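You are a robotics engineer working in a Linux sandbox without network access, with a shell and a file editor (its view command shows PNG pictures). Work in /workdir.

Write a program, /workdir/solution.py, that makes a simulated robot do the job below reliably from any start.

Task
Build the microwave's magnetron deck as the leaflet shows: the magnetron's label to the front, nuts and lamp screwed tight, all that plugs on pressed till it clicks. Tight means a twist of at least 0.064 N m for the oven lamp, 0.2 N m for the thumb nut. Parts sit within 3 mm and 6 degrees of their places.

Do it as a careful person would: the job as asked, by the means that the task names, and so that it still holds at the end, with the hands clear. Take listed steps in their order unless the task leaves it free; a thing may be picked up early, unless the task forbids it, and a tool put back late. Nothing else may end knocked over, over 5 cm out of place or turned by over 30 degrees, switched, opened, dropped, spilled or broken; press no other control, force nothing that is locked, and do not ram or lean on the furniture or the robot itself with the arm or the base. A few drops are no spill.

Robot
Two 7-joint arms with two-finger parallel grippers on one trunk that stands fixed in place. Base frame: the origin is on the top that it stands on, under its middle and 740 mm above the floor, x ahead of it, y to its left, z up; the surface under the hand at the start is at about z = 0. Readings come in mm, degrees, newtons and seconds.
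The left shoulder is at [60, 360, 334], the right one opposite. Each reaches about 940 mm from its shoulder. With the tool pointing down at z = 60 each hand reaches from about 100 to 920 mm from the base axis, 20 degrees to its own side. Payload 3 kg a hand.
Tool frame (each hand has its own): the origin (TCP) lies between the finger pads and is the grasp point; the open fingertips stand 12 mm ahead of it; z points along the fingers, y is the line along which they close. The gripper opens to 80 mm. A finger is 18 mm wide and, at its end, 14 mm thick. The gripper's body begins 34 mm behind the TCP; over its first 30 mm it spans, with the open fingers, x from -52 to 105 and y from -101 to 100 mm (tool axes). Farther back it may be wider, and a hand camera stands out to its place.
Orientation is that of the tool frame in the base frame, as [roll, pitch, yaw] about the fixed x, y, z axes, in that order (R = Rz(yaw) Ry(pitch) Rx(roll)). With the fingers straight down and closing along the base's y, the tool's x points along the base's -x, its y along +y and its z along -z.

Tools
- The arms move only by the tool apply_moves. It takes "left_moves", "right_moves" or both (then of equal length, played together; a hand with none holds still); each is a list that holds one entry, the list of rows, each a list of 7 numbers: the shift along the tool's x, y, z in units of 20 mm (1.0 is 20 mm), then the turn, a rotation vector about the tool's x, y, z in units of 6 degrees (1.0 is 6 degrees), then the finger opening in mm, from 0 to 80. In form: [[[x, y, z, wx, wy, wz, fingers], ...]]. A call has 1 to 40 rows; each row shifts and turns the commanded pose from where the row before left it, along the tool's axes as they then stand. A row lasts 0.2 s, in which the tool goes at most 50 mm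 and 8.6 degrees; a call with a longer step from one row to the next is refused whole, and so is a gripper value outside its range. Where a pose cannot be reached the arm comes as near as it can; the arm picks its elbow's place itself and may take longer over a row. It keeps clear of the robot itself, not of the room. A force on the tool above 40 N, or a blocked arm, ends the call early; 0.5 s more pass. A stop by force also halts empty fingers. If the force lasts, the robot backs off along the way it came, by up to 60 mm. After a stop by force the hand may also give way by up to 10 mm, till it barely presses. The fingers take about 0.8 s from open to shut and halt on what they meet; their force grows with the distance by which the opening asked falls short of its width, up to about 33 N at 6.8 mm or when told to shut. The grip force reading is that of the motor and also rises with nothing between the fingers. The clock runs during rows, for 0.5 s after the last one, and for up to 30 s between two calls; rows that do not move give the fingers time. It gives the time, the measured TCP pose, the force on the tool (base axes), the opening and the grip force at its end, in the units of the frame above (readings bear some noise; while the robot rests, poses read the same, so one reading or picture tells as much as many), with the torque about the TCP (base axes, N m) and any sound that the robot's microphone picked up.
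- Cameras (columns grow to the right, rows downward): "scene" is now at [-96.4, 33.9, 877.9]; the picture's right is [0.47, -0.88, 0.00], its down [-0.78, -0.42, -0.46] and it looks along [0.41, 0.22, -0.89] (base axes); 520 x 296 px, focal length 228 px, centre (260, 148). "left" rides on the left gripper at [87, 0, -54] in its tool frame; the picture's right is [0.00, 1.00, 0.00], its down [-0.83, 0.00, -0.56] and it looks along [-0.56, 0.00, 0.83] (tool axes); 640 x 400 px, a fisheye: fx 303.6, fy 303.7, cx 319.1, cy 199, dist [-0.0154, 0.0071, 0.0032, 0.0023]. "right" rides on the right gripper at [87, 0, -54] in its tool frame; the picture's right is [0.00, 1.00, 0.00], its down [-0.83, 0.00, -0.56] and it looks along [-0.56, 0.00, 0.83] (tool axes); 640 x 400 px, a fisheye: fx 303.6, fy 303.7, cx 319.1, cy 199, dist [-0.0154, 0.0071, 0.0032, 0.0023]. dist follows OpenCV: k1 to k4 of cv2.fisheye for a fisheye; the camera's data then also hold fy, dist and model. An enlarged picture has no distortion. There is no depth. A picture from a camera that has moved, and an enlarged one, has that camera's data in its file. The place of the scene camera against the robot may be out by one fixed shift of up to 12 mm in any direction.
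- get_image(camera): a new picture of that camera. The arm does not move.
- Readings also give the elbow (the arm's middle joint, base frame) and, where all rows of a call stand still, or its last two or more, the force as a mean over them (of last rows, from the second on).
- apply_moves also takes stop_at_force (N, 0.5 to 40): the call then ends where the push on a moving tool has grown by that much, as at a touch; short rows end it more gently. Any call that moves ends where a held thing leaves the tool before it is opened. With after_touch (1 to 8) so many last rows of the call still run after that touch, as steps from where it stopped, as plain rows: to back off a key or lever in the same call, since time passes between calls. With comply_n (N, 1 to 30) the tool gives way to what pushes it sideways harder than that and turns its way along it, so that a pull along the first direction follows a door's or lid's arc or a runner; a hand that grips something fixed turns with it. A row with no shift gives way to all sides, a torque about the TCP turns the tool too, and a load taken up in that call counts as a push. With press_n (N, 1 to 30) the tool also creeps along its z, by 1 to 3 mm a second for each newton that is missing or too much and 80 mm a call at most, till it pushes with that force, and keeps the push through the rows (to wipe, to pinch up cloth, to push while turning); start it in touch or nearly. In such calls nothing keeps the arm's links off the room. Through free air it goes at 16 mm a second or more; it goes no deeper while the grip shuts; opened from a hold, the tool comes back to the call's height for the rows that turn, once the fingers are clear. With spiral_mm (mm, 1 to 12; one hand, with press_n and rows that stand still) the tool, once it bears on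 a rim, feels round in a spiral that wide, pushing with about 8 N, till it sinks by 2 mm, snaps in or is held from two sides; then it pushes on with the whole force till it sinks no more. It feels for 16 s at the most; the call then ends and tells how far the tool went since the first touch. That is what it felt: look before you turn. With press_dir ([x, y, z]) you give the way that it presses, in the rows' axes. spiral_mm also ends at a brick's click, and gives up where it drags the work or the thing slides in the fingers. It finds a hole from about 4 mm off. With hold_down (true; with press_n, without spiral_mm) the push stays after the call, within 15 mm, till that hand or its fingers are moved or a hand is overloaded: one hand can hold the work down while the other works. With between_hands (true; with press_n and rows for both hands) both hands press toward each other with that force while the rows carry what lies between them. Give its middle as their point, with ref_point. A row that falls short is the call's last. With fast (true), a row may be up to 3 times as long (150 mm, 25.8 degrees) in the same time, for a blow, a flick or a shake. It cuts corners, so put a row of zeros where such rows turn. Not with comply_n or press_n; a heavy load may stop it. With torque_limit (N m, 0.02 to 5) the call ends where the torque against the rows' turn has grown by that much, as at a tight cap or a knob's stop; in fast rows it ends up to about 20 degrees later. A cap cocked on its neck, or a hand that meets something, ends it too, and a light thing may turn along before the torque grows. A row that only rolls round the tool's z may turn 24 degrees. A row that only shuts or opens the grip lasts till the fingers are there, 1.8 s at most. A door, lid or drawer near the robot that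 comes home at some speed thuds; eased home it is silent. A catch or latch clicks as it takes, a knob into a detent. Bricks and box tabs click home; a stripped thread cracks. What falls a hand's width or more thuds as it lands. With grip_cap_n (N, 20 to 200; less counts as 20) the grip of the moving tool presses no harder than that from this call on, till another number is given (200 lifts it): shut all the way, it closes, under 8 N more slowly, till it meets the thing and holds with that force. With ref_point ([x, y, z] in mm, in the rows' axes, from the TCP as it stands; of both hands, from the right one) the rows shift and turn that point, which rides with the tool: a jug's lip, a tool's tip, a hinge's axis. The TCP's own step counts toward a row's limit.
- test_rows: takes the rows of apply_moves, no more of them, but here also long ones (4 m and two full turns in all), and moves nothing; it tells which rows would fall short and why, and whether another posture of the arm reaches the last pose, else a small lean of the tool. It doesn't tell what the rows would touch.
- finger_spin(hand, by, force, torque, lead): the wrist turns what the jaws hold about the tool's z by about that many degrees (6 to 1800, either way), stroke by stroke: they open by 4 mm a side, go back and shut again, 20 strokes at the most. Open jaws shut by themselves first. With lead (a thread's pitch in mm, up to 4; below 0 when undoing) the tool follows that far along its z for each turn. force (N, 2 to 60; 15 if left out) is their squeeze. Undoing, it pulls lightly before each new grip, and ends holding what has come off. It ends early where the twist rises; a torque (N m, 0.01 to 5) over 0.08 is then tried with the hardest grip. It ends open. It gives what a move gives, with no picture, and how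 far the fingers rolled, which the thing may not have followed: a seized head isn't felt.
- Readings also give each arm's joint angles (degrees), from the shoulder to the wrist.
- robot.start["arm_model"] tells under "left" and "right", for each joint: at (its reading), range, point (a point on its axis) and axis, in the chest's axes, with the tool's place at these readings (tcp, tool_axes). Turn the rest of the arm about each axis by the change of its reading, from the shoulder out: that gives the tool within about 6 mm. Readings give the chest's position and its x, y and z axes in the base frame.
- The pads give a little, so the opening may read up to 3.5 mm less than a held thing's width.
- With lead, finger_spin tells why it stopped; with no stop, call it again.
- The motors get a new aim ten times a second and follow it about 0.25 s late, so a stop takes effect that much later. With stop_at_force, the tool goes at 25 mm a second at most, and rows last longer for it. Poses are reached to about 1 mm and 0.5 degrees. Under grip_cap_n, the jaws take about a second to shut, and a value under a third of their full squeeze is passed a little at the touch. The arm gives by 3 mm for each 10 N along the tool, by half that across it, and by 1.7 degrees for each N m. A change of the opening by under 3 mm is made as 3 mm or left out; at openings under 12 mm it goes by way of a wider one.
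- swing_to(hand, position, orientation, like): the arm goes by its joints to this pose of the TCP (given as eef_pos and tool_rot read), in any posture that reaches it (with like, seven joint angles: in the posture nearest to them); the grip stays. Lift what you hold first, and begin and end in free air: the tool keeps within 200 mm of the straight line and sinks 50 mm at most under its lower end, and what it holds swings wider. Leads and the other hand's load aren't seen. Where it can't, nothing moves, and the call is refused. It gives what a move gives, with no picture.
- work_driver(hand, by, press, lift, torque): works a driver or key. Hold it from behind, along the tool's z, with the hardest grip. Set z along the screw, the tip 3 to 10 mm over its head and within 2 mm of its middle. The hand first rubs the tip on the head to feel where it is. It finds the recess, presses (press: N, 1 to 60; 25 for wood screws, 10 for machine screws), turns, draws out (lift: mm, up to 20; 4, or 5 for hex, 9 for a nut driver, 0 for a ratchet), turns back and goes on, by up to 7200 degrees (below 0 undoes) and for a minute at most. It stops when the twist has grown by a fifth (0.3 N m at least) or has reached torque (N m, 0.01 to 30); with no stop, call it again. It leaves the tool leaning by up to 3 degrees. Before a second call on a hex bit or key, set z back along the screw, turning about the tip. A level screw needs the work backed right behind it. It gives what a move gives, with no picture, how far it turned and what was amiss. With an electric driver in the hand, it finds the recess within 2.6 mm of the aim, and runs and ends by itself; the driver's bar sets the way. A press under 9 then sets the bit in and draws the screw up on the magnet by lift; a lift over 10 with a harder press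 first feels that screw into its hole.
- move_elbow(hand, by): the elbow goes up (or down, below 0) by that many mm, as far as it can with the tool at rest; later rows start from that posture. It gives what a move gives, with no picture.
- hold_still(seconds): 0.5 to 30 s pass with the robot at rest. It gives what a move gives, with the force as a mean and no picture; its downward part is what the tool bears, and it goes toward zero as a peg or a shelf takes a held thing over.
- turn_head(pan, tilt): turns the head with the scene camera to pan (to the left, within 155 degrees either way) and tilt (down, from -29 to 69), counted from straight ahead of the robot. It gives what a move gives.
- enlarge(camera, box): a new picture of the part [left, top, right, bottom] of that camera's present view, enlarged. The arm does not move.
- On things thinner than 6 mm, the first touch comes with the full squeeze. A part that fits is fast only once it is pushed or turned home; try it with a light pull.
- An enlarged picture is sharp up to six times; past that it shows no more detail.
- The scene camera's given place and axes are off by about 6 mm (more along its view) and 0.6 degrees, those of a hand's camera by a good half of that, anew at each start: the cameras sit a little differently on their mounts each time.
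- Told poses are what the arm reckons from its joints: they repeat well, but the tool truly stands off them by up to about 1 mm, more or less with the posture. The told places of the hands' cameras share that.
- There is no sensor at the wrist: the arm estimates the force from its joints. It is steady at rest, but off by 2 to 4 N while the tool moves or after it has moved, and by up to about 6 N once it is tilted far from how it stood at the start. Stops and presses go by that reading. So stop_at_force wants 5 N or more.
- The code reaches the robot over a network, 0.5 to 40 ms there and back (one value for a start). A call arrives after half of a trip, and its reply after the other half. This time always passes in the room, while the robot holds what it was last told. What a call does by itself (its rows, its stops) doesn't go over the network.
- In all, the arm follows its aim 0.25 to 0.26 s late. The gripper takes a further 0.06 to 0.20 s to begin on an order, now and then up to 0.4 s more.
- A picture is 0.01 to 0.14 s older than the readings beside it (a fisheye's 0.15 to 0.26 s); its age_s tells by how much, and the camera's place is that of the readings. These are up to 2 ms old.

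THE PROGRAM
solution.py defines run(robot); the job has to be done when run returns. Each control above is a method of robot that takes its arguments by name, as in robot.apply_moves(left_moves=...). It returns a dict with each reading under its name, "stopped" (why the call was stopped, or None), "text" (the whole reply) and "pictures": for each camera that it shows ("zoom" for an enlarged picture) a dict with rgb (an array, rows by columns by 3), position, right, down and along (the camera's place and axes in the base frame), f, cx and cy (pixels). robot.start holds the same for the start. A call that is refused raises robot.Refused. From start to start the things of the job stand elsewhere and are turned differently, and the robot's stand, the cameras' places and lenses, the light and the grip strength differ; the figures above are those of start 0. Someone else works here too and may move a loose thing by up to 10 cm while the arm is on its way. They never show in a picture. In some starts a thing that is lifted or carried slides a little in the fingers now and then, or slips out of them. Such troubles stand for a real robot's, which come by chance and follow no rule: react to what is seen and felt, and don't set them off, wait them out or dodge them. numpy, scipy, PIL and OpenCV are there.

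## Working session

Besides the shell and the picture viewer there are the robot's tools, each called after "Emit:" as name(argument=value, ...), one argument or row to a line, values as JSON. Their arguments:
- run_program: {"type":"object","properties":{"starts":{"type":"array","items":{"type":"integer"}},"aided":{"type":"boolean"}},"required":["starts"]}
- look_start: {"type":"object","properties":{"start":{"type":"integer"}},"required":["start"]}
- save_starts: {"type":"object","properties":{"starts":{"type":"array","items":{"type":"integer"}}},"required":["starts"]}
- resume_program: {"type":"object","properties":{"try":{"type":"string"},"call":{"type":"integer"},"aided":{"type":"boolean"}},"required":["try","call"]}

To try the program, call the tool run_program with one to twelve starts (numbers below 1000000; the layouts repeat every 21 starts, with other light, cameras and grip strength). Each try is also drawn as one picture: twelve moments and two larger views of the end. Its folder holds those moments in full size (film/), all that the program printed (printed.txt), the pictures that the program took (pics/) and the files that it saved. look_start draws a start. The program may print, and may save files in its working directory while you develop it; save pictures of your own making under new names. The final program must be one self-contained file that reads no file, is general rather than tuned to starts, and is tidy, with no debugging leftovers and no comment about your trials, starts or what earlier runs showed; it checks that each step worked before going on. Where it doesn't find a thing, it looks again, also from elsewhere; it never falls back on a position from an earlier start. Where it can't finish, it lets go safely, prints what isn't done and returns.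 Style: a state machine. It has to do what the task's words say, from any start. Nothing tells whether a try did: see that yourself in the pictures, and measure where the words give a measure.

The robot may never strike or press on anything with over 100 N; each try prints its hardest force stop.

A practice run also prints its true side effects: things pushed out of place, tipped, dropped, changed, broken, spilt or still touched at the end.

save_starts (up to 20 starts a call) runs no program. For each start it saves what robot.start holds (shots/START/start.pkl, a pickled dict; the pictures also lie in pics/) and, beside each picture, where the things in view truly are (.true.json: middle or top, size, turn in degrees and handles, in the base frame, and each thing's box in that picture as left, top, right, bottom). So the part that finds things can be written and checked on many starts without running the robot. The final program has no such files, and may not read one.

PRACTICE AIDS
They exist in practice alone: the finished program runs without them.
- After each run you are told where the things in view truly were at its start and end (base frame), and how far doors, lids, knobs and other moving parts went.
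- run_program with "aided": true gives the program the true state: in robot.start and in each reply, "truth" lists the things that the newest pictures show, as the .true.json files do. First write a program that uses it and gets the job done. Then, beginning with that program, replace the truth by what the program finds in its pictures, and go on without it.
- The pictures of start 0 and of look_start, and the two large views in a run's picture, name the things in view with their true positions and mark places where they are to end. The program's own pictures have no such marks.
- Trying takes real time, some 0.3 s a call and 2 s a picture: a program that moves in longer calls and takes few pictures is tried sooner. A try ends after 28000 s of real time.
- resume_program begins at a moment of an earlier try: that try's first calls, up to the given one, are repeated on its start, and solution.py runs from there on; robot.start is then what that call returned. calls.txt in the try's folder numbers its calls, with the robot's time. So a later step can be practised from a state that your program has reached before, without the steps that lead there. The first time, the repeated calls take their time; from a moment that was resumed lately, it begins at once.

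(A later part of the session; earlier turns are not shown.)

```bash
cd /workdir/dev; cat src/h_job.py; cat harness.py lib.py lg.sh
```

```text
# ---------------------------------------------------------------------------
# The job, as a state machine: each state returns the next
# ---------------------------------------------------------------------------

SURVEY_SPOTS = ((470, 700), (170, 700), (470, 380), (190, 380), (190, 70), (470, 70), (470, -240), (190, -240),
                (170, -560), (470, -560))
PARTS = {MAGNETRON: 1, MOTOR: 1, DUCT: 1, LID: 1, WHEEL: 1, CAPACITOR: 1, RELAY: 1, GASKET: 1, BOOT: 1, LAMP: 1,
         CUTOUT: 1, FUSE: 1, NUT: 4, GROMMET: 2}
TOUCH = 8.0


def from_above(slant, avoided=()):
    """Rates directions to look from: best at this slant, and well away from those already used."""
    return lambda direction: (abs(angle(direction, Z) - slant) / 13
                              + sum(max(0, 55 - angle(direction, used)) / 10 for used in avoided))


def around(centre, radius):
    return centre + radius * np.vstack([X, -X, Y, -Y, Z, -Z])


class Job:
    def __init__(self, robot):
        self.body = Body(robot)
        self.steps = leaflet_steps()
        self.step = self.part = self.hand = self.grip = self.source = self.goal = None
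        self.direct = True
        self.views = []
        self.last_seen = None

    def run(self):
        state = self.rise
        while state:
            try:
                state = state()
            except Setback as setback:
                state = self.after(setback)

    def after(self, setback):
        print('SETBACK', setback)
        raise setback

    # -- What is where

    def others(self, *left_out):
        return [thing for thing in self.body.things if thing not in left_out and thing.kind is not UNKNOWN]

    def base(self, step):
        return self.body.known(step.base)[0]

    def seat(self, step):
        return self.base(step).pose @ step.seat

    def loose(self, kind):
        fitted = [step.part for step in self.steps]
        return [thing for thing in self.body.known(kind) if thing not in fitted]

    def look_round(self, points, distance, count, slant=35, border=0):
        """Pictures of the points from several sides."""
        views = []
        for _ in range(count):
            used = [view.pose[:3, 3] - points.mean(0) for view in views]
            views.append(self.body.look(points, distance, from_above(slant, used), border=border))
        return views

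    def take_stock(self, views, kinds):
        """Adds the things of these kinds that are missing and show in the views."""
        body = self.body
        for kind in kinds:
            missing = PARTS.get(kind, 1) - len(body.known(kind))
            if missing > 0:
                body.things += [thing for _, thing in detect(kind, views, self.others(), body.on_table, missing)]

    # -- States: getting to know the table

    def rise(self):
        """Lifts both hands over everything that may stand on the table."""
        body = self.body
        for hand in body.hands:
            x, _, z = hand.pose[:3, 3]
            body.glide(hand, shift(z=420 - z) @ hand.pose, shift(min(0, 480 - x), 0, 430 - z) @ hand.pose)
        body.things = [Thing(MAST, np.eye(4)), Thing(UNKNOWN, np.eye(4)), Thing(WALL, shift(680) @ turn(Z, -90)),
                       *[Thing(LEAFLET, shift(470, y) @ turn(Z, -90)) for y in (-100, 300)]]
        return self.survey

    def survey(self):
        """Looks over the table, sets the cameras right by the deck, and finds all things."""
        body = self.body
        views = [body.look(grid(3, 63) + [x, y, 5], 500, from_above(0)) for x, y in SURVEY_SPOTS]
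        fingers = []
        for hand in body.hands:
            if all(view.hand is not hand for view in views):
                views.append(body.look(grid(3, 63) + [300, 0, 5], 500, from_above(0), [hand]))
            tips = move(hand.pose, list(itertools.product((-9, 9), (-55, 55), (-6, 12))))
            fingers.append(body.picture(hand, tips, 0.03))
            hand.mat = np.median([mat for view in views if view.hand is hand
                                  for mat in [mat_colour(view.rgb)] if mat is not None], axis=0)
        known = body.known(MAST)
        found = guesses(DECK, [Evidence(view, DECK, known) for view in views], lambda place: 50 < place[0] < 520)
        if not found:
            raise Setback('the deck is not to be seen')
        overhead = best_views(found[0][1], views, known, 4)
        deck, _ = calibrate(fingers + overhead, found[0][1], known, narrowing(20, 4))
        close = []
        for hand in body.hands[::1 if body.active is body.hands[0] else -1]:
            used = []
            for x in (-110, 110, 0):
                points = move(deck.pose, grid(1, 100) + [x, 0, 45])
                close.append(body.look(points, 340, from_above(35, used), [hand]))
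                used.append(close[-1].pose[:3, 3] - points.mean(0))
        for reaches in (narrowing(9, 3), narrowing(2.5, 0.7)):
            deck, agreed = calibrate(fingers + overhead + close, deck, known, reaches)
        if agreed < 0.35:
            raise Setback('the deck is not made out')
        _, leaflet = find_leaflet(views, known + [deck], deck)
        body.things = known + [deck, leaflet, Thing(WALL, leaflet.pose @ shift(y=207))]
        views += close
        self.take_stock(views, [NUT_TRAY])
        for _ in LONG_TRAYS:
            found = [entry for kind in LONG_TRAYS if not body.known(kind)
                     for entry in detect(kind, views, self.others(), body.on_table, yaws=np.arange(-126, -53, 12.0))]
            body.things += [max(found, key=lambda entry: entry[0])[1]] if found else []
        self.take_stock(views, [*PARTS, STAND])
        return self.choose

    def choose(self):
        """Turns to the first step that is not done, and to a part for it."""
        self.step = next((step for step in self.steps if not step.done), None)
        if self.step is None:
            return self.finish
        parts = self.loose(self.step.kind)
        if not parts:
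            return self.search
        seat = self.seat(self.step)[:3, 3]
        self.part = min(parts, key=lambda part: np.linalg.norm(part.middle - seat))
        return self.study

    def study(self):
        """Takes a close look at the part from two sides."""
        part, body = self.part, self.body
        radius = part.kind.shape.radius
        self.views = self.look_round(move(part.pose, part.kind.shape.outline), 200 + radius, 2, border=0.1 + 12 / radius)
        found = detect(part.kind, self.views, self.others(part), lambda place: np.linalg.norm(place - part.middle) < radius + 30,
                       finest=0.9, hints=[part])
        if not found:
            body.things.remove(part)
            self.last_seen = part.middle
            return self.search
        print('  study %.2f' % found[0][0], np.round(part.kind.misfit(part.pose, found[0][1].pose), 1), part.middle.round())
        part.pose = found[0][1].pose
        sunk = part.kind.shape.lowest(part.pose)
        part.pose = shift(z=max(0, -sunk)) @ part.pose
        return self.plan

    def search(self):
        raise Setback('search')

    # -- States: taking a part to its seat

    def plan(self):
        """Chooses the hand and the grip; if none serves at both ends, a place to lay the part down on the way."""
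        body, part, step = self.body, self.part, self.step
        source = Site(body, part, part.pose, 20, 0.55)
        goal = Site(body, part, shift(z=step.start) @ self.seat(step), step.entry - step.start + 6)
        plan = best_grip([source, goal], body.hands)
        self.direct = plan is not None
        plan = plan or stopover(body, part, source, goal)
        if plan is None:
            raise Setback(f'no way to take up the {part.kind.name}')
        self.grip, (self.source, self.goal) = plan[1]
        self.hand = self.source.hand
        print('  plan %.1f' % plan[0], self.hand.side, 'lean', self.grip.lean, 'width', self.grip.width, 'direct', self.direct)
        return self.pick

    def track(self, thing, view, reach):
        """The thing's pose by this new view and the earlier ones, or None if it is not where it was."""
        others = self.others(thing)
        alone, sightings = refine(thing, [view], others, narrowing(reach, 0.9), (3, 3, 1), 0.5)
        seen = agreement(sightings)
        for earlier in self.views:
            earlier.slop = max(earlier.slop, 0.4 if earlier.hand is view.hand else 3.0)
        self.views.append(view)
        found, sightings = refine(alone, self.views, others, narrowing(reach, 0.7), 1.5, 2)
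        print('  track %.2f %.2f' % (seen, agreement(sightings)), (found.middle - thing.middle).round(2), np.round(thing.kind.misfit(found.pose, thing.pose), 1))
        return found.pose if seen > 0.25 else None

    def approach(self):
        """Goes down round the part with open fingers, looking on the way. Returns whether it was still there."""
        body, hand, part, stance = self.body, self.hand, self.part, self.source
        body.travel(hand, stance.joints)
        body.open_to(hand, stance.opening)
        at = stance.at
        for stretch in ([], stance.way[1:-1]):
            body.feel(hand, *[frame(at[:3, 3] - stance.at[:3, 3]) @ pose for pose in stretch])
            pose = self.track(part, body.picture(hand, move(part.pose, part.kind.shape.corners), 0.3, slop=0.1), 3.5)
            if pose is None:
                return False
            part.pose = at = part.kind.nearest(pose, at)
        tool = at @ self.grip.tool
        body.feel(hand, stance.way[-2] @ inv(stance.way[-1]) @ tool, tool)
        return True

    def pick(self):
        """Grips the part and lifts it."""
        body, hand, part = self.body, self.hand, self.part
        if not self.approach():
            return self.study
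        at = part.pose
        tool = at @ self.grip.tool
        body.open_to(hand, 0)
        print('  gripped %.1f of %.1f' % (hand.opening, self.grip.width), np.round(gap(hand.pose, tool), 2))
        if abs(hand.opening + 1 - self.grip.width) > 4.5:
            raise Setback('the grip missed')
        hold = inv(hand.pose) @ at
        seated = hold @ self.grip.tool
        hand.load, hand.hold = part, shift(y=-seated[1, 3]) @ align(seated[:3, 1], Y) @ hold
        body.glide(hand, hand.trail.pop(), step=5)
        return self.aim if self.direct else self.set_down

    def sight_load(self, views, base=None):
        """Finds how the part lies in the fingers and, in the same views, where its base is."""
        hand, part = self.hand, self.part
        middle = frame(move(hand.hold, part.kind.shape.centre))
        slip, others = Play((1.0, 0.4, 0.7), (1.5, 5, 1.5)), self.others(part, base)
        held = [Sighting(view, part.kind.shape, [inv(view.pose) @ view.cover[0].pose, slip, hand.hold], (), view.cover[1])
                for view in views[-1:]]
        agreed = adjust(held, narrowing(2.5, 0.6))
        print('  in hand %.2f' % agreed, slip.offset().round(2))
        hand.hold = slip.pose @ hand.hold
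        part.pose = hand.pose @ hand.hold
        if base:
            found, sightings = refine(base, views, others, narrowing(2.5, 0.6), 1.0, 0.2 if base.kind is DECK else 1)
            print('  base %.2f' % agreement(sightings), (move(found.pose @ self.step.seat, 0 * X) - self.seat(self.step)[:3, 3]).round(2), rotvec(found.pose @ inv(base.pose)).round(2))
            return found.pose

    def aim(self):
        """Carries the part over its seat and lines it up by sight."""
        body, hand, part, step, stance = self.body, self.hand, self.part, self.step, self.goal
        body.travel(hand, stance.joints)
        views, at = [], shift(z=-step.start) @ stance.at
        for stretch in ([], stance.way[1:-2] + [None]):
            if stretch:
                body.feel(hand, *stretch[:-1], shift(z=step.entry + 5) @ at @ inv(hand.hold))
            seat = move(at, part.kind.shape.corners)
            points = np.vstack([move(part.pose, part.kind.shape.corners), seat, around(at[:3, 3], 25)])
            views.append(body.picture(hand, points, 0.1, slop=0.1))
            at = part.kind.nearest(self.sight_load(views, self.base(step)) @ step.seat, at)
        self.target = at
        return self.insert

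    def height(self):
        """How far the part in the hand is over its seat."""
        return float(self.part.pose[2, 3] - self.target[2, 3])

    def insert(self):
        """Lowers the part onto its seat."""
        body, hand, step = self.body, self.hand, self.step
        tool = self.target @ inv(hand.hold)
        hand.trail.append(shift(z=step.entry + 8) @ tool)
        body.glide(hand, shift(z=step.entry + 3) @ tool, step=2, degrees=1)
        body.stay(hand, 2)
        print('  off', (hand.pose[:3, 3] - tool[:3, 3]).round(2), rotvec(hand.pose @ inv(tool)).round(2))
        reply = body.glide(hand, shift(z=-2) @ tool, step=1.2, stop_at_force=TOUCH)
        print('  down to %.1f' % self.height(), bool(reply['stopped']), hand.force.round(1), reply.get('heard'))
        if self.height() > 1 or step.press:
            down = (-Z @ hand.pose[:3, :3]).tolist()
            reply = body.stay(hand, 6, press_n=step.press or 12, press_dir=down)
            print('  pressed to %.1f' % self.height(), bool(reply['stopped']), hand.force.round(1), reply.get('heard'))
            if step.press and not reply.get('heard'):
                reply = body.stay(hand, 8, press_n=30, press_dir=down)
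                print('  pressed to %.1f' % self.height(), bool(reply['stopped']), hand.force.round(1), reply.get('heard'))
        return self.let_go

    def let_go(self):
        body, hand, stance = self.body, self.hand, self.goal
        body.open_to(hand, stance.opening)
        hand.load = None
        body.glide(hand, hand.trail.pop(), step=5)
        self.views = [body.picture(hand, move(self.part.pose, self.part.kind.shape.corners), 0.4, slop=0.1)]
        body.back_out(hand)
        return self.check if self.direct else self.study

    def set_down(self):
        """Lays the part on the table."""
        body, hand, stance = self.body, self.hand, self.goal
        body.travel(hand, stance.joints)
        self.sight_load([body.picture(hand, move(self.part.pose, self.part.kind.shape.corners), 0.2)])
        tool = stance.at @ inv(hand.hold)
        body.feel(hand, *stance.way[1:-2], shift(z=6) @ tool)
        hand.trail.append(shift(z=15) @ tool)
        body.glide(hand, shift(z=-1) @ tool, step=1.2, stop_at_force=6)
        return self.let_go

    def check(self):
        body, hand, part, step = self.body, self.hand, self.part, self.step
        points = np.vstack([move(part.pose, part.kind.shape.corners), around(part.middle, 40)])
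        self.views.append(body.picture(hand, points, 0.2, slop=0.1))
        found, sightings = refine(part, self.views, self.others(part), narrowing(3, 0.7), 2, 3)
        base, _ = refine(self.base(step), self.views, self.others(self.base(step)), narrowing(2.5, 0.6), 1.0, 0.2)
        relative = inv(base.pose @ step.seat) @ found.pose
        relative = part.kind.nearest(relative, np.eye(4))
        print('  check %.2f' % agreement(sightings), relative[:3, 3].round(1), rotvec(relative).round(1))
        part.pose = self.seat(step) @ relative
        step.part, step.done = part, True
        return self.choose

    def finish(self):
        return None


def run(robot):
    Job(robot).run()
"""dev wrapper: logs, checkpoints (ck/NN.pkl at each choose), pictures with overlays; resumes by time_s"""
import sys,time,pickle,os,glob,traceback,json
import lib
from lib import *
KINDS={k.name:k for k in vars(lib).values() if isinstance(k,Kind)}; KINDS.update({k.name:k for k in TRAYS})
class P(pickle.Pickler):
    def persistent_id(s,o):
        if isinstance(o,Kind): return ('f',[k for k in np.arange(0,810)/10 if False] or float(o.shape.solids[0].points[:,1].max()*-2)) if o.name=='fingers' else ('k',o.name)
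        if isinstance(o,Hand): return ('h',o.side)
class U(pickle.Unpickler):
    def persistent_load(s,p): return KINDS[p[1]] if p[0]=='k' else fingers_at(round(p[1],1)) if p[0]=='f' else s.hands[p[1]]
def dump(o,f):
    with open(f,'wb') as h: P(h).dump(o)
class HH: pass
def load(f,hands=None):
    u=U(open(f,'rb'))
    if hands is None:
        hands={s:HH() for s in('left','right')}
        for s,(c,m) in pickle.load(open(os.path.dirname(f)+'/../hands.pkl','rb')).items(): hands[s].correction,hands[s].mat,hands[s].side=c,m,s
    u.hands=hands; return u.load()
class Stop(Exception): pass
def drive(robot,stop=lambda job,state:False,patch=None,resume=None):
    out=sys.stdout; sys.stdout=open('log.txt','w',buffering=1); os.makedirs('ck',exist_ok=True); os.makedirs('v',exist_ok=True)
    np.set_printoptions(suppress=True,linewidth=200)
    t=robot.start['time_s']; saved=None
    if t>0:
        fs=sorted([f for f in sorted(glob.glob('/workdir/runs/*start%s/ck/*.pkl'%os.getcwd().split('start')[-1])) if not resume or all(w in f for w in resume.split())],key=lambda f:-abs(float(f.split('_')[-1][:-4])-t)); print('time',t)
        st=pickle.load(open('/workdir/shots/1/start.pkl','rb')); robot_start=dict(robot.start); 
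        lens=pickle.load(open(os.path.dirname(fs[-1])+'/../lens.pkl','rb')); robot_start.update(lens)
        class R:
            start=robot_start
            def __getattr__(s,n): return getattr(robot,n)
        job=Job(R()); b=job.body; saved=load(fs[-1],{h.side:h for h in b.hands}); print('resumed',fs[-1])
        for h in b.hands: vars(h).update(saved['hands'][h.side])
        b.things,b.active=saved['things'],saved['active']; fresh=job.steps; vars(job).update(saved['job'])
        for a in job.steps:
            n=min((n for n in fresh if n.kind is a.kind),key=lambda n:gap(n.seat,a.seat)[0])
            for k,v in vars(n).items():
                if k not in('part','done','tries') or not hasattr(a,k): setattr(a,k,v)
    else:
        job=Job(robot); b=job.body; lens=dict(arm_model=robot.start['arm_model'],pictures={s:{k:robot.start['pictures'][s][k] for k in('f','cx','cy')} for s in('left','right')})
    pickle.dump(lens,open('lens.pkl','wb'))
    call=b.call; clock=[t,0]; texts=open('texts.txt','w',buffering=1)
    def c(n,**k):
        try: r=call(n,**k)
        except Setback as e:
            texts.write('REFUSED %s %s %s\n'%(n,k,e)); print('  REFUSED',n,e,*([np.round(k['like']),'from',np.round([h for h in b.hands if h.side==k['hand']][0].joints),np.round(k['position']),np.round([h for h in b.hands if h.side==k['hand']][0].pose[:3,3])] if n=='swing_to' else [])); raise
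        clock[0]=r.get('time_s',clock[0]); b.reply=r
        extra=[l for l in r['text'].split('\n') if not l.startswith(('left_','right_','time_s','chest','head','truth','left joints allow','right joints allow'))]
        texts.write('%.2f %s %s | %s\n'%(clock[0],n,{a:v for a,v in k.items() if 'moves' not in a and a not in('position','orientation','like')},' / '.join(extra)[:400]))
        return r
    b.call=c; pic=b.picture
    def p(*a,**k):
        v=pic(*a,**k); clock[1]+=1; print('  [v%d]'%clock[1],end=''); dump((v,[Thing(x.kind,x.pose) for x in b.things if x is not v.hand.load]),'v/%d.pkl'%clock[1]); return v
    b.picture=p
    if patch: patch(job)
    state=getattr(job,saved['state']) if saved else job.rise; t0=time.time(); n=0
    try:
        while state:
            name=state.__name__; n+=1; i=job.steps.index(job.step) if job.step else -1
            pickle.dump({h.side:(h.correction,h.mat) for h in b.hands},open('hands.pkl','wb'))
            if name not in('rise','survey'):
                dump(dict(state=name,things=b.things,active=b.active,job={k:v for k,v in vars(job).items() if k!='body' and not callable(v)}|({'views':[]} if name in('choose','study') else {}),hands={h.side:{k:getattr(h,k) for k in('correction','mat','asked','load','hold','trail')} for h in b.hands}),'ck/%03d_%s_%.2f.pkl'%(n,name,clock[0]))
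            if name!='choose': print('%s %d %s t=%.2f real %.0f cpu %.0f'%(name,i,job.step.kind.name if job.step else '',clock[0],time.time()-t0,time.process_time()))
            if stop(job,name): break
            try: state=state()
            except Setback as e: print('  at',b.active.pose[:3,3].round(1),b.active.force); state=job.after(e)
    except Exception: traceback.print_exc(file=sys.stdout)
    print('end t=%.2f real %.0f cpu %.0f'%(clock[0],time.time()-t0,time.process_time()))
    sys.stdout=out; return job
"""loads all pieces of the solution into this module (with true file names in tracebacks)"""
import os,glob as _g
os.environ.setdefault('OMP_NUM_THREADS','1'); os.environ.setdefault('OPENBLAS_NUM_THREADS','1')
for _f in sorted(_g.glob('/workdir/dev/src/*.py')): exec(compile(open(_f).read(),_f,'exec'))
#!/bin/bash
# lg.sh RUN [from-pattern]: compact log
for d in /workdir/runs/$1; do echo "== $d"; sed -n "/${2:-study}/,\$p" $d/log.txt | sed 's/ *\[v[0-9]*\]//g; s/ real .*//' | grep -v "^plan\|^pick\|^aim\|^let_go\|^insert\|^check\|^Traceback\|^  File\|^    [a-z~ ]" | tr -s ' ' | cut -c1-${3:-170}; done
```

```bash
cd /workdir/dev; cat src/c_fit.py src/c_search.py
```

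```text
# ---------------------------------------------------------------------------
# Pictures, and fitting shapes to their edges
# ---------------------------------------------------------------------------

def in_sight(eye, points, things, balls=np.zeros((0, 4))):
    """Which of the points can be seen from the eye past the things and balls."""
    rays, lengths = unit(points - eye), np.linalg.norm(points - eye, axis=1)[:, None]

    def near(centres, radii):
        offsets = centres - eye
        along = rays @ offsets.T
        nearest = np.clip(along, 0, lengths)
        return (offsets ** 2).sum(1) + nearest * (nearest - 2 * along) < radii ** 2

    seen = ~near(balls[:, :3], balls[:, 3]).any(1)
    if things:
        close = near(np.array([t.middle for t in things]), np.array([t.kind.shape.radius for t in things]))
        for thing, test in zip(things, close.T):
            test = test & seen
            if test.any():
                back = inv(thing.pose)
                seen[test] = ~thing.kind.shape.hides(move(back, eye), move(back, points[test]), slack=-0.3)
    return seen


@lru_cache(maxsize=24)
def smoothed(view, level):
    image = view.rgb.astype(np.float32)
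    if level:
        image = cv2.resize(image, None, fx=0.5 ** level, fy=0.5 ** level, interpolation=cv2.INTER_AREA)
    return cv2.GaussianBlur(image, (0, 0), 0.7 if level else 0.9)


class View:
    """An enlarged (pinhole) picture. `pose` is the camera's; `cover` and `balls` are what of the robot blocks it."""

    def __init__(self, picture, hand):
        self.hand = hand
        axes = np.column_stack([picture['right'], picture['down'], picture['along']])
        self.told = frame(picture['position'], Rotation.from_matrix(axes).as_matrix())
        self.rgb = np.ascontiguousarray(picture['rgb'])
        self.f = float(picture['f'])
        self.middle = np.array([picture['cx'], picture['cy']], float) - 0.5
        self.size = np.array(self.rgb.shape[1::-1])
        self.cover, self.balls = [], np.zeros((0, 4))
        self.slop = 0.6

    @property
    def pose(self):
        return self.told @ self.hand.correction

    def pixels(self, points):
        """Points in the camera's frame to pixels."""
        return points[..., :2] / np.maximum(points[..., 2:], 1.0) * self.f + self.middle

    def project(self, points):
        return self.pixels(move(inv(self.pose), points))

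    def inside(self, pixels, border=2):
        return ((pixels > border) & (pixels < self.size - 1 - border)).all(-1)

    def cast(self, pixels, height):
        """Where the rays of these pixels meet the level plane at `height`."""
        flat = (np.asarray(pixels, float) - self.middle) / self.f
        rays = np.concatenate([flat, np.ones(flat.shape[:-1] + (1,))], -1) @ self.pose[:3, :3].T
        return self.pose[:3, 3] + rays * ((height - self.pose[2, 3]) / np.minimum(rays[..., 2], -1e-3))[..., None]

    def clear(self, points, others=(), own=None):
        """Which points in the base frame lie in the picture with nothing in front of them but `own`."""
        seen = self.inside(self.project(points))
        if seen.any():
            things = [thing for thing in (*self.cover, *others) if thing is not own]
            seen[seen] = in_sight(self.pose[:3, 3], points[seen], things, self.balls)
        return seen

    def edge_offsets(self, pixels, normals, reach):
        """Up to three colour edges along each normal: their offsets in pixels, and their strengths."""
        level = int(np.clip(np.ceil(np.log2(reach / 9)), 0, 3))
        zoom = 2 ** level
        steps = np.arange(-np.ceil(reach / zoom) - 2, np.ceil(reach / zoom) + 3)
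        line = (pixels[:, None] + 0.5) / zoom - 0.5 + steps[:, None] * normals[:, None]
        along = normals[:, None, ::-1] * [1.5, -1.5]
        profile = sum(cv2.remap(smoothed(self, level), (line + k * along).astype(np.float32), None, cv2.INTER_LINEAR,
                                borderMode=cv2.BORDER_REPLICATE) for k in (-1, 0, 1)) / 3
        slope = np.linalg.norm(profile[:, 2:] - profile[:, :-2], axis=2) / 2
        before, here, after = slope[:, :-2], slope[:, 1:-1], slope[:, 2:]
        strength = np.where((here >= before) & (here > after) & (here > 2.0), here, 0)
        place = steps[2:-2] + (before - after) / np.minimum(2 * (before - 2 * here + after), -1e-6)
        best = np.argsort(-strength, axis=1)[:, :3]
        strength = np.take_along_axis(strength, best, 1)
        return np.where(strength > 0, np.take_along_axis(place, best, 1) * zoom, 0), strength


class Play:
    """An unknown small motion: none, give or take so many mm along and degrees about each axis."""

    def __init__(self, mm, degrees):
        self.spread = np.r_[np.broadcast_to(mm, 3), np.broadcast_to(degrees, 3)].astype(float)
        self.pose = np.eye(4)

    def offset(self):
        return np.r_[self.pose[:3, 3], np.degrees(cv2.Rodrigues(self.pose[:3, :3])[0][:, 0])]

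    def change(self, step):
        self.pose = frame(self.pose[:3, 3] + step[:3], turn(step[3:])[:3, :3] @ self.pose[:3, :3])


def product(path):
    return reduce(np.matmul, [getattr(link, 'pose', link) for link in path])


class Sighting:
    """One shape in one picture. `path` is the poses and plays that lead from the camera to the shape."""

    def __init__(self, view, shape, path, others=(), own=None):
        self.view, self.shape, self.path, self.others, self.own = view, shape, path, others, own

    def search(self, reach):
        """Samples the shape's visible edges, and finds the picture's edges within `reach` mm of them."""
        view, relative = self.view, product(self.path)
        points, tangents, weights = self.shape.contour(inv(relative)[:3, 3])
        local = move(relative, points)
        seen = view.clear(move(view.pose, local), self.others, self.own)
        self.share = weights[seen].sum() / max(weights.sum(), 1e-9)
        self.points, self.weights = points[seen], weights[seen]
        self.pixels = view.pixels(local[seen])
        ahead = view.pixels(move(relative, self.points + 0.1 * tangents[seen]))
        self.normals = unit(ahead - self.pixels)[:, ::-1] * [1, -1]
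        self.reach = max(2.5, reach * view.f / max(move(relative, self.shape.centre)[2], 50))
        self.offsets = self.strength = np.zeros((0, 3))
        if seen.any():
            self.offsets, self.strength = view.edge_offsets(self.pixels, self.normals, self.reach)

    def equations(self):
        """Misses in pixels, their weights, and how they change with each play."""
        relative, levers = np.eye(4), {}
        for link in self.path:
            if isinstance(link, Play):
                levers[link] = relative @ frame(link.pose[:3, 3])
            relative = relative @ getattr(link, 'pose', link)
        points = move(relative, self.points)
        misses = self.offsets - ((self.view.pixels(points) - self.pixels) * self.normals).sum(1)[:, None]
        merit = np.sqrt(self.strength) / (1 + (misses / (0.35 * self.reach)) ** 2)
        rows, best = np.arange(len(points)), merit.argmax(1)
        misses, strength = misses[rows, best], self.strength[rows, best]
        self.agree = np.maximum(0, 1 - (misses / self.reach) ** 2) ** 2 / (1 + (misses / (0.3 * self.reach)) ** 2)
        self.agree *= strength / (strength + 4)
        pull = np.column_stack([self.normals, -(self.normals * points[:, :2]).sum(1) / points[:, 2]])
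        pull *= self.view.f / points[:, 2:]
        changes = {play: np.hstack([pull @ lever[:3, :3], np.radians(np.cross(points - lever[:3, 3], pull)) @ lever[:3, :3]])
                   for play, lever in levers.items()}
        return misses, self.agree * self.weights, changes


def adjust(sightings, reaches):
    """Sets the plays so that the shapes lie on the pictures' edges; returns the share of their edges that do."""
    plays = list({link: None for sighting in sightings for link in sighting.path if isinstance(link, Play)})
    columns = {play: np.arange(6) + 6 * index for index, play in enumerate(plays)}
    stiffness = np.concatenate([play.spread for play in plays]) ** -2
    for reach in reaches:
        for sighting in sightings:
            sighting.search(reach)
        for _ in range(4):
            matrix, vector = np.diag(stiffness), -stiffness * np.concatenate([play.offset() for play in plays])
            for sighting in sightings:
                misses, weights, changes = sighting.equations()
                used = np.concatenate([columns[play] for play in changes])
                change = np.hstack(list(changes.values()))
                weights = weights / (0.5 * sighting.reach) ** 2
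                matrix[np.ix_(used, used)] += change.T @ (change * weights[:, None])
                vector[used] += change.T @ (misses * weights)
            for play, step in zip(plays, np.linalg.solve(matrix, vector).reshape(-1, 6)):
                play.change(step)
    return agreement(sightings)


def agreement(sightings):
    return float(sum(s.agree @ s.weights for s in sightings) / max(sum(s.weights.sum() for s in sightings), 1e-9))


def loosened(thing, mm, degrees):
    """The path to a thing that may be off by so much along and about the base's axes."""
    return [frame(thing.middle), Play(mm, degrees), frame(-thing.middle) @ thing.pose]


def camera_path(view):
    return [Play(view.slop, min(view.slop / 8, 0.1)), inv(view.pose)]


def refine(thing, views, others, reaches, mm=(6, 6, 3), degrees=(8, 8, 15)):
    """The thing laid on its edges in the views, and its sightings."""
    path = loosened(thing, mm, degrees)
    sightings = [Sighting(view, thing.kind.shape, camera_path(view) + path, others, thing) for view in views]
    adjust(sightings, reaches)
    return Thing(thing.kind, product(path)), sightings


def calibrate(views, deck, others, reaches):
    """Finds how the cameras truly sit on their hands, from the deck and the fingers; returns the deck."""
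    mounts = {view.hand: Play(4, 0.5) for view in views}
    path = loosened(deck, (8, 8, 0.2), (0.05, 0.05, 3))
    sightings = []
    for view in views:
        mount, fingers = mounts[view.hand], view.cover[0]
        sightings += [Sighting(view, deck.kind.shape, [mount, Play(0.25, 0.03), inv(view.pose)] + path, others),
                      Sighting(view, fingers.kind.shape, [mount, inv(view.pose) @ fingers.pose], own=fingers)]
    agreed = adjust(sightings, reaches)
    for hand, mount in mounts.items():
        hand.correction = hand.correction @ inv(mount.pose)
    return Thing(deck.kind, product(path)), agreed


# ---------------------------------------------------------------------------
# Finding things by colour and shape
# ---------------------------------------------------------------------------

COLOURS = ('black', 'iron', 'metal', 'white', 'brass', 'orange', 'red', 'teal', 'blue', 'mat')
ALIKE = {'black': ('black', 'iron'), 'white': ('white', 'metal')}
DIRECTIONS = [Z] + [move(turn(Z, azimuth + 15 * (row % 2)) @ turn(Y, slant), Z)
                    for row, slant in enumerate((16, 30, 44, 58)) for azimuth in range(0, 360, 60 if row == 0 else 30)]


def ramp(values, zero, one):
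    return np.clip((values - zero) / (one - zero), 0, 1)


def mat_colour(rgb):
    """The colour of the green mat in a picture, or None if little of it shows."""
    pixels = rgb[::6, ::6].reshape(-1, 3) + 4.0
    red, blue = np.log(pixels[:, [0, 2]] / pixels[:, 1:2]).T
    green = (-0.5 < red) & (red < -0.1) & (-0.4 < blue) & (blue < -0.02) & (pixels[:, 1] > 60)
    return np.median(pixels[green], axis=0) if green.mean() > 0.15 else None


@lru_cache(maxsize=20)
def colour_maps(view):
    """For each colour, how well each pixel shows it (0 to 255), judged against the mat."""
    logs = np.log((cv2.GaussianBlur(view.rgb, (0, 0), 0.8) + np.float32(4)) / view.hand.mat.astype(np.float32))
    red, blue, light = logs[..., 0] - logs[..., 1], logs[..., 2] - logs[..., 1], logs.max(-1)
    grey = ramp(red, 0.06, 0.14) * ramp(red, 0.42, 0.32) * ramp(blue, -0.15, -0.05) * ramp(blue, 0.32, 0.22)
    plain = ramp(red, -0.3, -0.15) * ramp(red, 0.5, 0.35) * ramp(blue, -0.35, -0.2) * ramp(blue, 0.42, 0.28)
    maps = (np.maximum(grey * ramp(light, -0.15, -0.45), plain * ramp(light, -0.9, -1.3)),
            grey * ramp(light, -1.1, -0.7), grey * ramp(light, -0.6, -0.2), grey * ramp(light, -0.35, 0.1),
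            ramp(blue, -0.15, -0.35) * ramp(red, 0.72, 0.6), ramp(red, 0.5, 0.65) * ramp(blue, -0.15, -0.3),
            ramp(red, 0.7, 0.95) * ramp(blue, -0.35, -0.2), ramp(red, -0.15, -0.3) * ramp(blue, 0.33, 0.22),
            ramp(blue, 0.28, 0.42), ramp(np.hypot(red, blue), 0.14, 0.07))
    return (np.array(maps) * 255).astype(np.uint8)


def fill(mask, view, points):
    local = move(inv(view.pose), points)
    if local[:, 2].max() > 10:
        pixels = np.clip(view.pixels(local[local[:, 2] > 10]), -5000, 5000)
        cv2.fillConvexPoly(mask, cv2.convexHull(pixels.round().astype(np.int32)), 1)


@lru_cache(maxsize=20)
def robot_mask(view):
    mask = np.zeros(view.rgb.shape[:2], np.uint8)
    for thing in view.cover:
        for solid in thing.kind.shape.solids:
            fill(mask, view, move(thing.pose, solid.corners))
    for *centre, radius in view.balls:
        fill(mask, view, centre + radius * np.vstack([DIRECTIONS[-24:], -np.array(DIRECTIONS[-24:]), X, -X, Y, -Y])
             @ align(unit(centre - view.pose[:3, 3]), Z)[:3, :3] * 1.12)
    return mask


def taken(view, known, key):
    """The pixels that can't show a new thing of the key colour: the robot, and what is known to be there."""
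    mask = robot_mask(view).copy()
    for thing in known:
        for solid in thing.kind.shape.solids:
            if not thing.kind.flat or solid.colour not in ('metal', 'blue', None) or solid.colour in ALIKE.get(key, (key,)):
                fill(mask, view, move(thing.pose, solid.corners + np.sign(solid.corners - solid.centre) * solid.rounding))
    return cv2.dilate(mask, np.ones((3, 3), np.uint8))


@cache
def template(kind, rest):
    """Points of a resting thing as seen from above, and a ring around it: their places and colours, each point's
    share in its colour, and each colour's share in the whole."""
    shape, pose = kind.shape, kind.resting(kind.downs[rest])
    points, normals, solids = (part[:2500] for part in shape.faces)
    shown = np.zeros(len(points))
    for direction in np.array(DIRECTIONS[:19:2]) @ pose[:3, :3]:
        shown += np.maximum(normals @ direction, 0) * ~shape.hides(direction * 2000, points, slack=0.02, owner=solids)
    named = np.array([solid.colour or '' for solid in shape.solids])[solids]
    rows = []
    named[(named == 'mirror') & (normals @ pose[2, :3] > 0.7)] = 'metal'
    for index, colour in enumerate(COLOURS):
        own = np.flatnonzero((named == colour) & (shown > 0.5))
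        if len(own):
            area = shown[own].sum()
            own = own[:36]
            rows.append(np.column_stack([move(pose, points[own]), np.full(len(own), index),
                                         shown[own] / shown[own].sum() * area ** 0.5]))
    main = max(rows, key=lambda group: group[:, 4].sum())[0, 3]
    rows = np.vstack(rows)
    rows[:, 4] *= 0.75 / rows[:, 4].sum()
    corners = move(pose, shape.corners)
    height = corners[:, 2].max()
    hull = corners[ConvexHull(corners[:, :2]).vertices, :2]
    hull = np.vstack([hull, hull[:1]])
    way = np.r_[0, np.cumsum(np.linalg.norm(np.diff(hull, axis=0), axis=1))]
    ring = np.column_stack([np.interp(np.linspace(0, way[-1], 24, endpoint=False), way, side) for side in hull.T])
    outward = unit(np.roll(ring, -1, 0) - np.roll(ring, 1, 0))[:, ::-1] * [1, -1]
    ring = np.column_stack([ring + outward * (4 + 0.15 * min(height, 60)), np.tile([min(height, 60) / 2, ~int(main), 0.25 / 24], (24, 1))])
    rows = np.vstack([rows, ring])
    groups = rows[:, 4:] * (rows[:, 3:4] == np.unique(rows[:, 3]))
    return rows[:, :3], rows[:, 3].astype(int), (groups / groups.sum(0)).astype(np.float32), groups.sum(0)


class Evidence:
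    """What one picture has to say about a thing of one kind, leaving out what is known already."""

    def __init__(self, view, kind, known):
        self.view, self.kind = view, kind
        self.maps = colour_maps(view)
        self.free = 1 - taken(view, known, kind.key)
        self.free[[0, -1]] = self.free[:, [0, -1]] = 0
        self.lens = np.column_stack([view.f * X, view.f * Y, [*view.middle + 0.5, 1]]) @ inv(view.pose)[:3]

    def seeds(self):
        """Middles of the patches of the kind's key colour that are of a likely size."""
        patches = ((self.maps[COLOURS.index(self.kind.key)] > 128) & self.free).astype(np.uint8)
        _, _, sizes, middles = cv2.connectedComponentsWithStats(cv2.morphologyEx(patches, cv2.MORPH_OPEN, np.ones((2, 2))))
        places = self.view.cast(middles[1:], self.kind.shape.centre[2])
        areas = sizes[1:, cv2.CC_STAT_AREA] * (np.linalg.norm(places - self.view.pose[:3, 3], axis=1) / self.view.f) ** 2
        return middles[1:][areas > self.kind.key_area]

    def share(self, places):
        """The share of the places that are in sight, weighted by how large they show."""
        distance = np.linalg.norm(places.mean(0) - self.view.pose[:3, 3])
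        return self.read(np.zeros((1, 3)), places, np.zeros(1, int))[1].mean() * self.view.f / distance

    def read(self, points, places, colours):
        """How well the points, shifted to each of the places, show their colours; and whether they are in sight."""
        column, row, depth = ((points @ self.lens[k, :3]).astype(np.float32)[..., None, :]
                              + (places @ self.lens[k, :3] + self.lens[k, 3]).astype(np.float32)[:, None] for k in range(3))
        width, height = self.view.size.tolist()
        depth = np.maximum(depth, 1)
        flat = (row / depth).clip(0, height - 1).astype(np.int32) * width + (column / depth).clip(0, width - 1).astype(np.int32)
        match = self.maps.take(flat + np.maximum(colours, ~colours).astype(np.int32) * self.free.size)
        free = self.free.take(flat)
        return ((match ^ ((colours < 0) * 255).astype(np.uint8)) * free).astype(np.float32) / 255, free.astype(np.float32)

    def scores(self, rest, yaws, places):
        """Summed match, and summed weight in sight, of the resting thing for each yaw at each place."""
        points, colours, weights, _ = template(self.kind, rest)
        match, free = self.read(points @ about_z(np.radians(yaws)).swapaxes(1, 2), places, colours)
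        return match @ weights, free @ weights


def pooled(evidence, rest, yaws, places):
    match, weight = np.sum([e.scores(rest, yaws, places) for e in evidence], axis=0)
    shares = template(evidence[0].kind, rest)[3] + 0.15
    return np.exp(np.log(0.05 + 0.95 * match / (weight + 0.15)) @ shares / shares.sum())


def grid(count, step):
    steps = np.arange(-count, count + 1) * step
    return np.array(list(itertools.product(steps, steps, [0.0])))


def guesses(kind, evidence, allowed, yaws=None):
    """Resting poses that fit the colours: (score, thing), best first."""
    radius, found, tried = kind.shape.radius, [], []
    for first in evidence:
        eye = first.view.pose[:3, 3]
        for seed, rest in itertools.product(first.seeds(), range(len(kind.downs))):
            points, colours, weights, _ = template(kind, rest)
            mark = (weights.sum(1) * (colours == COLOURS.index(kind.key))) @ points
            spot = first.view.cast(seed, mark[2] + 4)
            if not allowed(spot) or any(r == rest and np.linalg.norm(spot - p) < radius / 5 for r, p in tried):
                continue
            tried.append((rest, spot))
            turns = np.arange(0, kind.period(kind.downs[rest]), 12.0) if yaws is None else yaws
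            places = spot - Z * (mark[2] + 4) + grid(6, (radius / 2 + np.linalg.norm(mark[:2])) / 6)
            places[:, 2] = 0 if kind.flat else 4
            seeing = [first] + sorted((e for e in evidence if e is not first), key=lambda e: -e.share(places))[:3]
            seeing = [e for e in seeing if e is first or e.share(places)]
            table = pooled(seeing if kind.flat else [first], rest, turns, places)
            best = table.max(1)
            peaks = np.flatnonzero((best >= np.roll(best, 1)) & (best >= np.roll(best, -1)) & (best > max(0.4, 0.85 * best.max())))
            for peak in peaks[np.argsort(-best[peaks])][:4]:
                place, yaw = places[table[peak].argmax()], turns[peak]
                if not kind.flat:
                    ray = (place + Z * mark[2] - eye) / (place[2] + mark[2] - eye[2])
                    trials = place + np.arange(-4, 37, 4)[:, None] * ray
                    place = trials[(pooled(seeing, rest, [yaw], trials)[0] - trials[:, 2] / 2000).argmax()]
                for step in (radius / 14, radius / 40):
                    near, trials = yaw + np.arange(-1, 2) * 70 * step / radius, place + grid(2, step)
                    fine = pooled(seeing, rest, near, trials)
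                    row, column = np.unravel_index(fine.argmax(), fine.shape)
                    yaw, place = near[row], trials[column]
                found.append((fine.max() - 0.02 * rest, Thing(kind, frame(place) @ turn(Z, yaw) @ kind.resting(kind.downs[rest]))))
    return sorted(found, key=lambda entry: -entry[0])


def colour_fit(thing, evidence):
    """How well the thing's visible faces show their colours."""
    shape = thing.kind.shape
    points, normals, solids = (part[:500] for part in shape.faces)
    colours = np.array([COLOURS.index(s.colour) if s.colour in COLOURS else -1 for s in shape.solids])[solids]
    groups = colours[:, None] == np.unique(colours[colours >= 0])
    total = weight = 0.0
    for each in evidence:
        eye = move(inv(thing.pose), each.view.pose[:3, 3])
        facing = np.maximum((unit(eye - points) * normals).sum(1), 0) * ~shape.hides(eye, points, 0.02, solids)
        match, free = each.read(move(thing.pose, points), np.zeros((1, 3)), np.maximum(colours, 0))
        total, weight = total + (facing * match[0]) @ groups, weight + (facing * free[0]) @ groups
    return float(np.exp(np.average(np.log(0.03 + total / (weight + 1e-6)), weights=weight ** 0.5 + 1e-9)))


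def best_views(thing, views, others, count=3):
    points = move(thing.pose, thing.kind.shape.outline)
    worth = [view.clear(points, others, thing).mean() * view.f / np.linalg.norm(thing.middle - view.pose[:3, 3]) for view in views]
    return [views[k] for k in np.argsort(worth)[::-1][:count] if worth[k] > 0.2 * max(worth)]


def overlap(a, b):
    points = move(inv(a.pose) @ b.pose, b.kind.shape.faces[0][:200])
    return (a.kind.shape.distance(points, 5) < 1).mean() > 0.15


def narrowing(first, last):
    return np.geomspace(first, last, 2 + int(np.log(first / last) / 0.36))


def detect(kind, views, known, allowed, count=1, yaws=None, finest=1.5, hints=()):
    """Up to `count` things of this kind that the views show, besides the known things: (quality, thing) each.

    `hints` are things to try first."""
    evidence = [Evidence(view, kind, known) for view in views]
    fitted, starts, tries = [], [], 2 + 4 * len(kind.downs)
    ranked = guesses(kind, evidence, allowed, yaws)
    for score, guess in [(1, hint) for hint in hints] + ranked:
        if len(starts) >= tries * count or ranked and score < 0.75 * ranked[0][0]:
            break
        near = [other for other in starts if np.linalg.norm(other.middle - guess.middle) < kind.shape.radius]
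        seeing = best_views(guess, views, known)
        if not seeing or len(near) > 0.8 * tries or any(kind.same(guess.pose, other.pose, kind.shape.radius / 4, 11) for other in near):
            continue
        starts.append(guess)
        thing, sightings = refine(guess, seeing, known, narrowing(2.5 + kind.shape.radius / 10, finest), *kind.slack)
        quality = agreement(sightings) * colour_fit(thing, [e for e in evidence if e.view in seeing]) ** 0.5
        fitted.append(((quality - 0.15) * np.mean([s.weights.sum() for s in sightings]) ** 0.6, quality, thing))
    chosen = []
    for _, quality, thing in sorted(fitted, key=lambda entry: -entry[0]):
        rivals = [other for other in known + [t for _, t in chosen] if other.kind.flat == kind.flat]
        if len(chosen) < count and quality > 0.24 and not any(overlap(other, thing) for other in rivals):
            chosen.append((quality, thing))
    return chosen


def find_leaflet(views, known, deck):
    """The leaflet stands behind the deck and faces the robot."""
    places = deck.middle * [1, 1, 0] + [320, 0, 0] + grid(14, 10)
    place = places[pooled([Evidence(view, LEAFLET, known) for view in views], 0, [-90], places)[0].argmax()]
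    fits = []
    for sideways in range(-150, 151, 30):
        guess = Thing(LEAFLET, shift(place[0], deck.middle[1] + sideways) @ turn(Z, -90) @ LEAFLET.resting(-Z))
        leaflet, sightings = refine(guess, best_views(guess, views, known), known, narrowing(25, 4), *LEAFLET.slack)
        fits.append((agreement(sightings), leaflet))
    return max(fits, key=lambda entry: entry[0])
```

```bash
cd /workdir; ls; ls runs | head -80; ls start0/pics; cat dev/tstroke.py dev/tplan.py dev/fake.py dev/ck.py dev/sv.py
```

```text
dev
pics
runs
shots
solution.py
start0
002_start1
003_start0
004_start0
005_start0
006_start0
007_start2
007_start4
008_start2
008_start4
009_start8
010_start0
010_start1
010_start2
010_start3
010_start4
010_start5
010_start6
010_start7
010_start8
010_start9
011_start1
012_start1
013_start1
013_start13
013_start5
014_start1
014_start13
014_start2
014_start5
015_start1
015_start13
015_start2
015_start5
016_start13
016_start4
016_start5
017_start1
018_start1
019_start3
000_left.json
000_left.png
000_right.json
000_right.png
000_scene.json
000_scene.png
from data import *
from fake import Fake
import sys
K={k.name:k for k in list(NAMES.values())+list(TRAYS)+[LEAFLET,MAST]}
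b=Body(Fake(0))
for h in b.hands: h.joints=PARKED
for a in sys.argv[2:]:
    x,y,yaw=map(float,a.split(',')); D=shift(x,y)@turn(Z,yaw); steps=leaflet_steps(); out=[]
    for i in map(int,sys.argv[1].split(',')):
        b.things=[Thing(MAST,np.eye(4)),Thing(DECK,D)]
        for st in steps[:i]: b.things.append(Thing(st.kind,b.known(st.base)[0].pose@st.seat))
        st=steps[i]; t0=time.time(); r=next(filter(None,(best_stroke(Site(b,Thing(st.kind,np.eye(4)),D@st.seat,st.entry+6,notch=n),b.hands) for n in(15,2))),None)
        if r: g,s,d=r[1]; T=s.way[-1]; out.append('%d: %.0f %s lean %d z %.0f yaw %.0f span %d open %.0f %s way %d [%.0fs]'%(i,r[0],s.hand.side[0],g.lean,g.tool[2,3],np.degrees(np.arctan2(T[1,0],T[0,0])),d,s.opening,s.inner.round().astype(int),len(s.way),time.time()-t0))
        else: out.append('%d: NONE [%.0fs]'%(i,time.time()-t0))
    print(a,*out,sep='\n   ' if len(out)>1 else ' ',flush=True)
from data import *
from fake import Fake
import sys
K={k.name:k for k in list(NAMES.values())+list(TRAYS)+[LEAFLET,MAST]}
for k in map(int,sys.argv[1:]):
    b=Body(Fake(k)); b.things=[Thing(K[n],p) for n,p in pickle.load(open(f'world{k}.pkl','rb'))]
    for h in b.hands: h.joints=PARKED
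    b.things.append(Thing(WALL,[t for t in b.things if t.kind is LEAFLET][0].pose@shift(y=205)))
    for t in b.things:
        if t.kind.grips:
            low=t.kind.shape.lowest(t.pose)
            if low<0: t.pose=shift(z=-low)@t.pose
    done=[]; out=[]
    for st in leaflet_steps():
        t0=time.time(); th=[t for t in b.things if t.kind is st.kind and t not in done][0]; base=[t for t in b.things if t.kind is st.base][0]
        seat=base.pose@st.seat; A,B=Site(b,th,th.pose,20,.55),Site(b,th,shift(z=10*(st.kind is NUT))@seat,st.entry+6); r=best_grip([A,B],b.hands)
        if r: c,(g,(p,q))=r; time.time()-t0>2 and out.append('%s %.0f %s a%d w%d%s%s'%(st.kind.name[:4],c,p.hand.side[0],g.lean,g.width,' back' if len(p.way)>3 else '',' [%.0fs]'%(time.time()-t0) if time.time()-t0>2 else ''))
        else: out.append('%s NONE(%d%d) [%.0fs]'%(st.kind.name[:4],bool(best_grip([A],b.hands)),bool(best_grip([B],b.hands)),time.time()-t0)); r=best_grip([B],b.hands) and stopover(b,th,A,B); out.append('  -> %s [%.0fs]'%(r and (round(r[0]),r[1][0].lean,r[1][1][1].at[:3,3].round()),time.time()-t0))
        th.pose=seat; done.append(th)
    print(k,'; '.join(out),flush=True)
"""a robot without physics, to try planners offline"""
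import pickle,numpy as np,json
from lib import *
class Fake:
    class Refused(Exception): pass
    def __init__(s,k):
        s.start=pickle.load(open(f'/workdir/shots/{k}/start.pkl','rb')); s.st={k:v for k,v in s.start.items() if k not in('pictures','arm_model')}; s.n=0
        d=json.load(open(f'/workdir/shots/{k}/pics/000_scene.true.json')); s.st['truth']=d['things'] if isinstance(d,dict) else d
    def swing_to(s,hand,position,orientation,like):
        s.st[hand+'_eef_pos']=position; s.st[hand+'_tool_rot']=orientation; s.st[hand+'_joint angles']=like; s.n+=1; return s.st
    def hold_still(s,seconds): return s.st
    def apply_moves(s,**k): return s.st
    def enlarge(s,camera,box):
        T=frame(s.st[camera+'_eef_pos'],Rotation.from_euler('xyz',s.st[camera+'_tool_rot'],degrees=True).as_matrix())@CAMERA
        return dict(s.st,pictures=dict(zoom=dict(rgb=np.zeros((640,640,3),np.uint8),position=T[:3,3],right=T[:3,0],down=T[:3,1],along=T[:3,2],f=600,cx=320,cy=320)))
"""ck.py RUN [state]: call numbers for checkpoints"""
import sys,glob,os
run=min(glob.glob('/workdir/runs/'+sys.argv[1]+'*'),key=len); calls=[l.split() for l in open(run+'/calls.txt') if l[0].isdigit()]
heads={}
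for l in open(run+'/log.txt'):
    if ' t=' in l and not l.startswith('end'): heads[l.split(' t=')[1].split()[0]]=' '.join(l.split(']')[-1].split()[1:3])
print(os.path.basename(run),end=': ')
for f in sorted(glob.glob(run+'/ck/*.pkl')):
    n,*s,t=os.path.basename(f)[:-4].split('_'); s='_'.join(s)
    if s in (sys.argv[2:] or ['choose']): print(s,heads.get(t,''),'->',max([int(c[0]) for c in calls if abs(float(c[1])-float(t))<0.06],default=None),end='; ')
print()
"""sv.py RUN [-s size] [-c cols] [-r] N N.. : pictures of a run with the model overlaid (-r raw)"""
import sys,glob
from harness import *
from data import overlay,mont
a=sys.argv[1:]; run=min(glob.glob('/workdir/runs/'+a.pop(0)+'*'),key=len); size,cols,raw=450,4,False; ims=[]
while a:
    x=a.pop(0)
    if x=='-s': size=int(a.pop(0))
    elif x=='-c': cols=int(a.pop(0))
    elif x=='-r': raw=not raw
    else:
        v,things=load(f'{run}/v/{x}.pkl'); things=[t for t in things if t.kind not in(UNKNOWN,WALL,MAST)]
        im=overlay(v,[] if raw else things+v.cover,None,size,others=things); cv2.putText(im,x,(4,16),0,.6,(0,255,255),2); ims.append(im)
mont(ims,min(cols,len(ims)),size=size)
```

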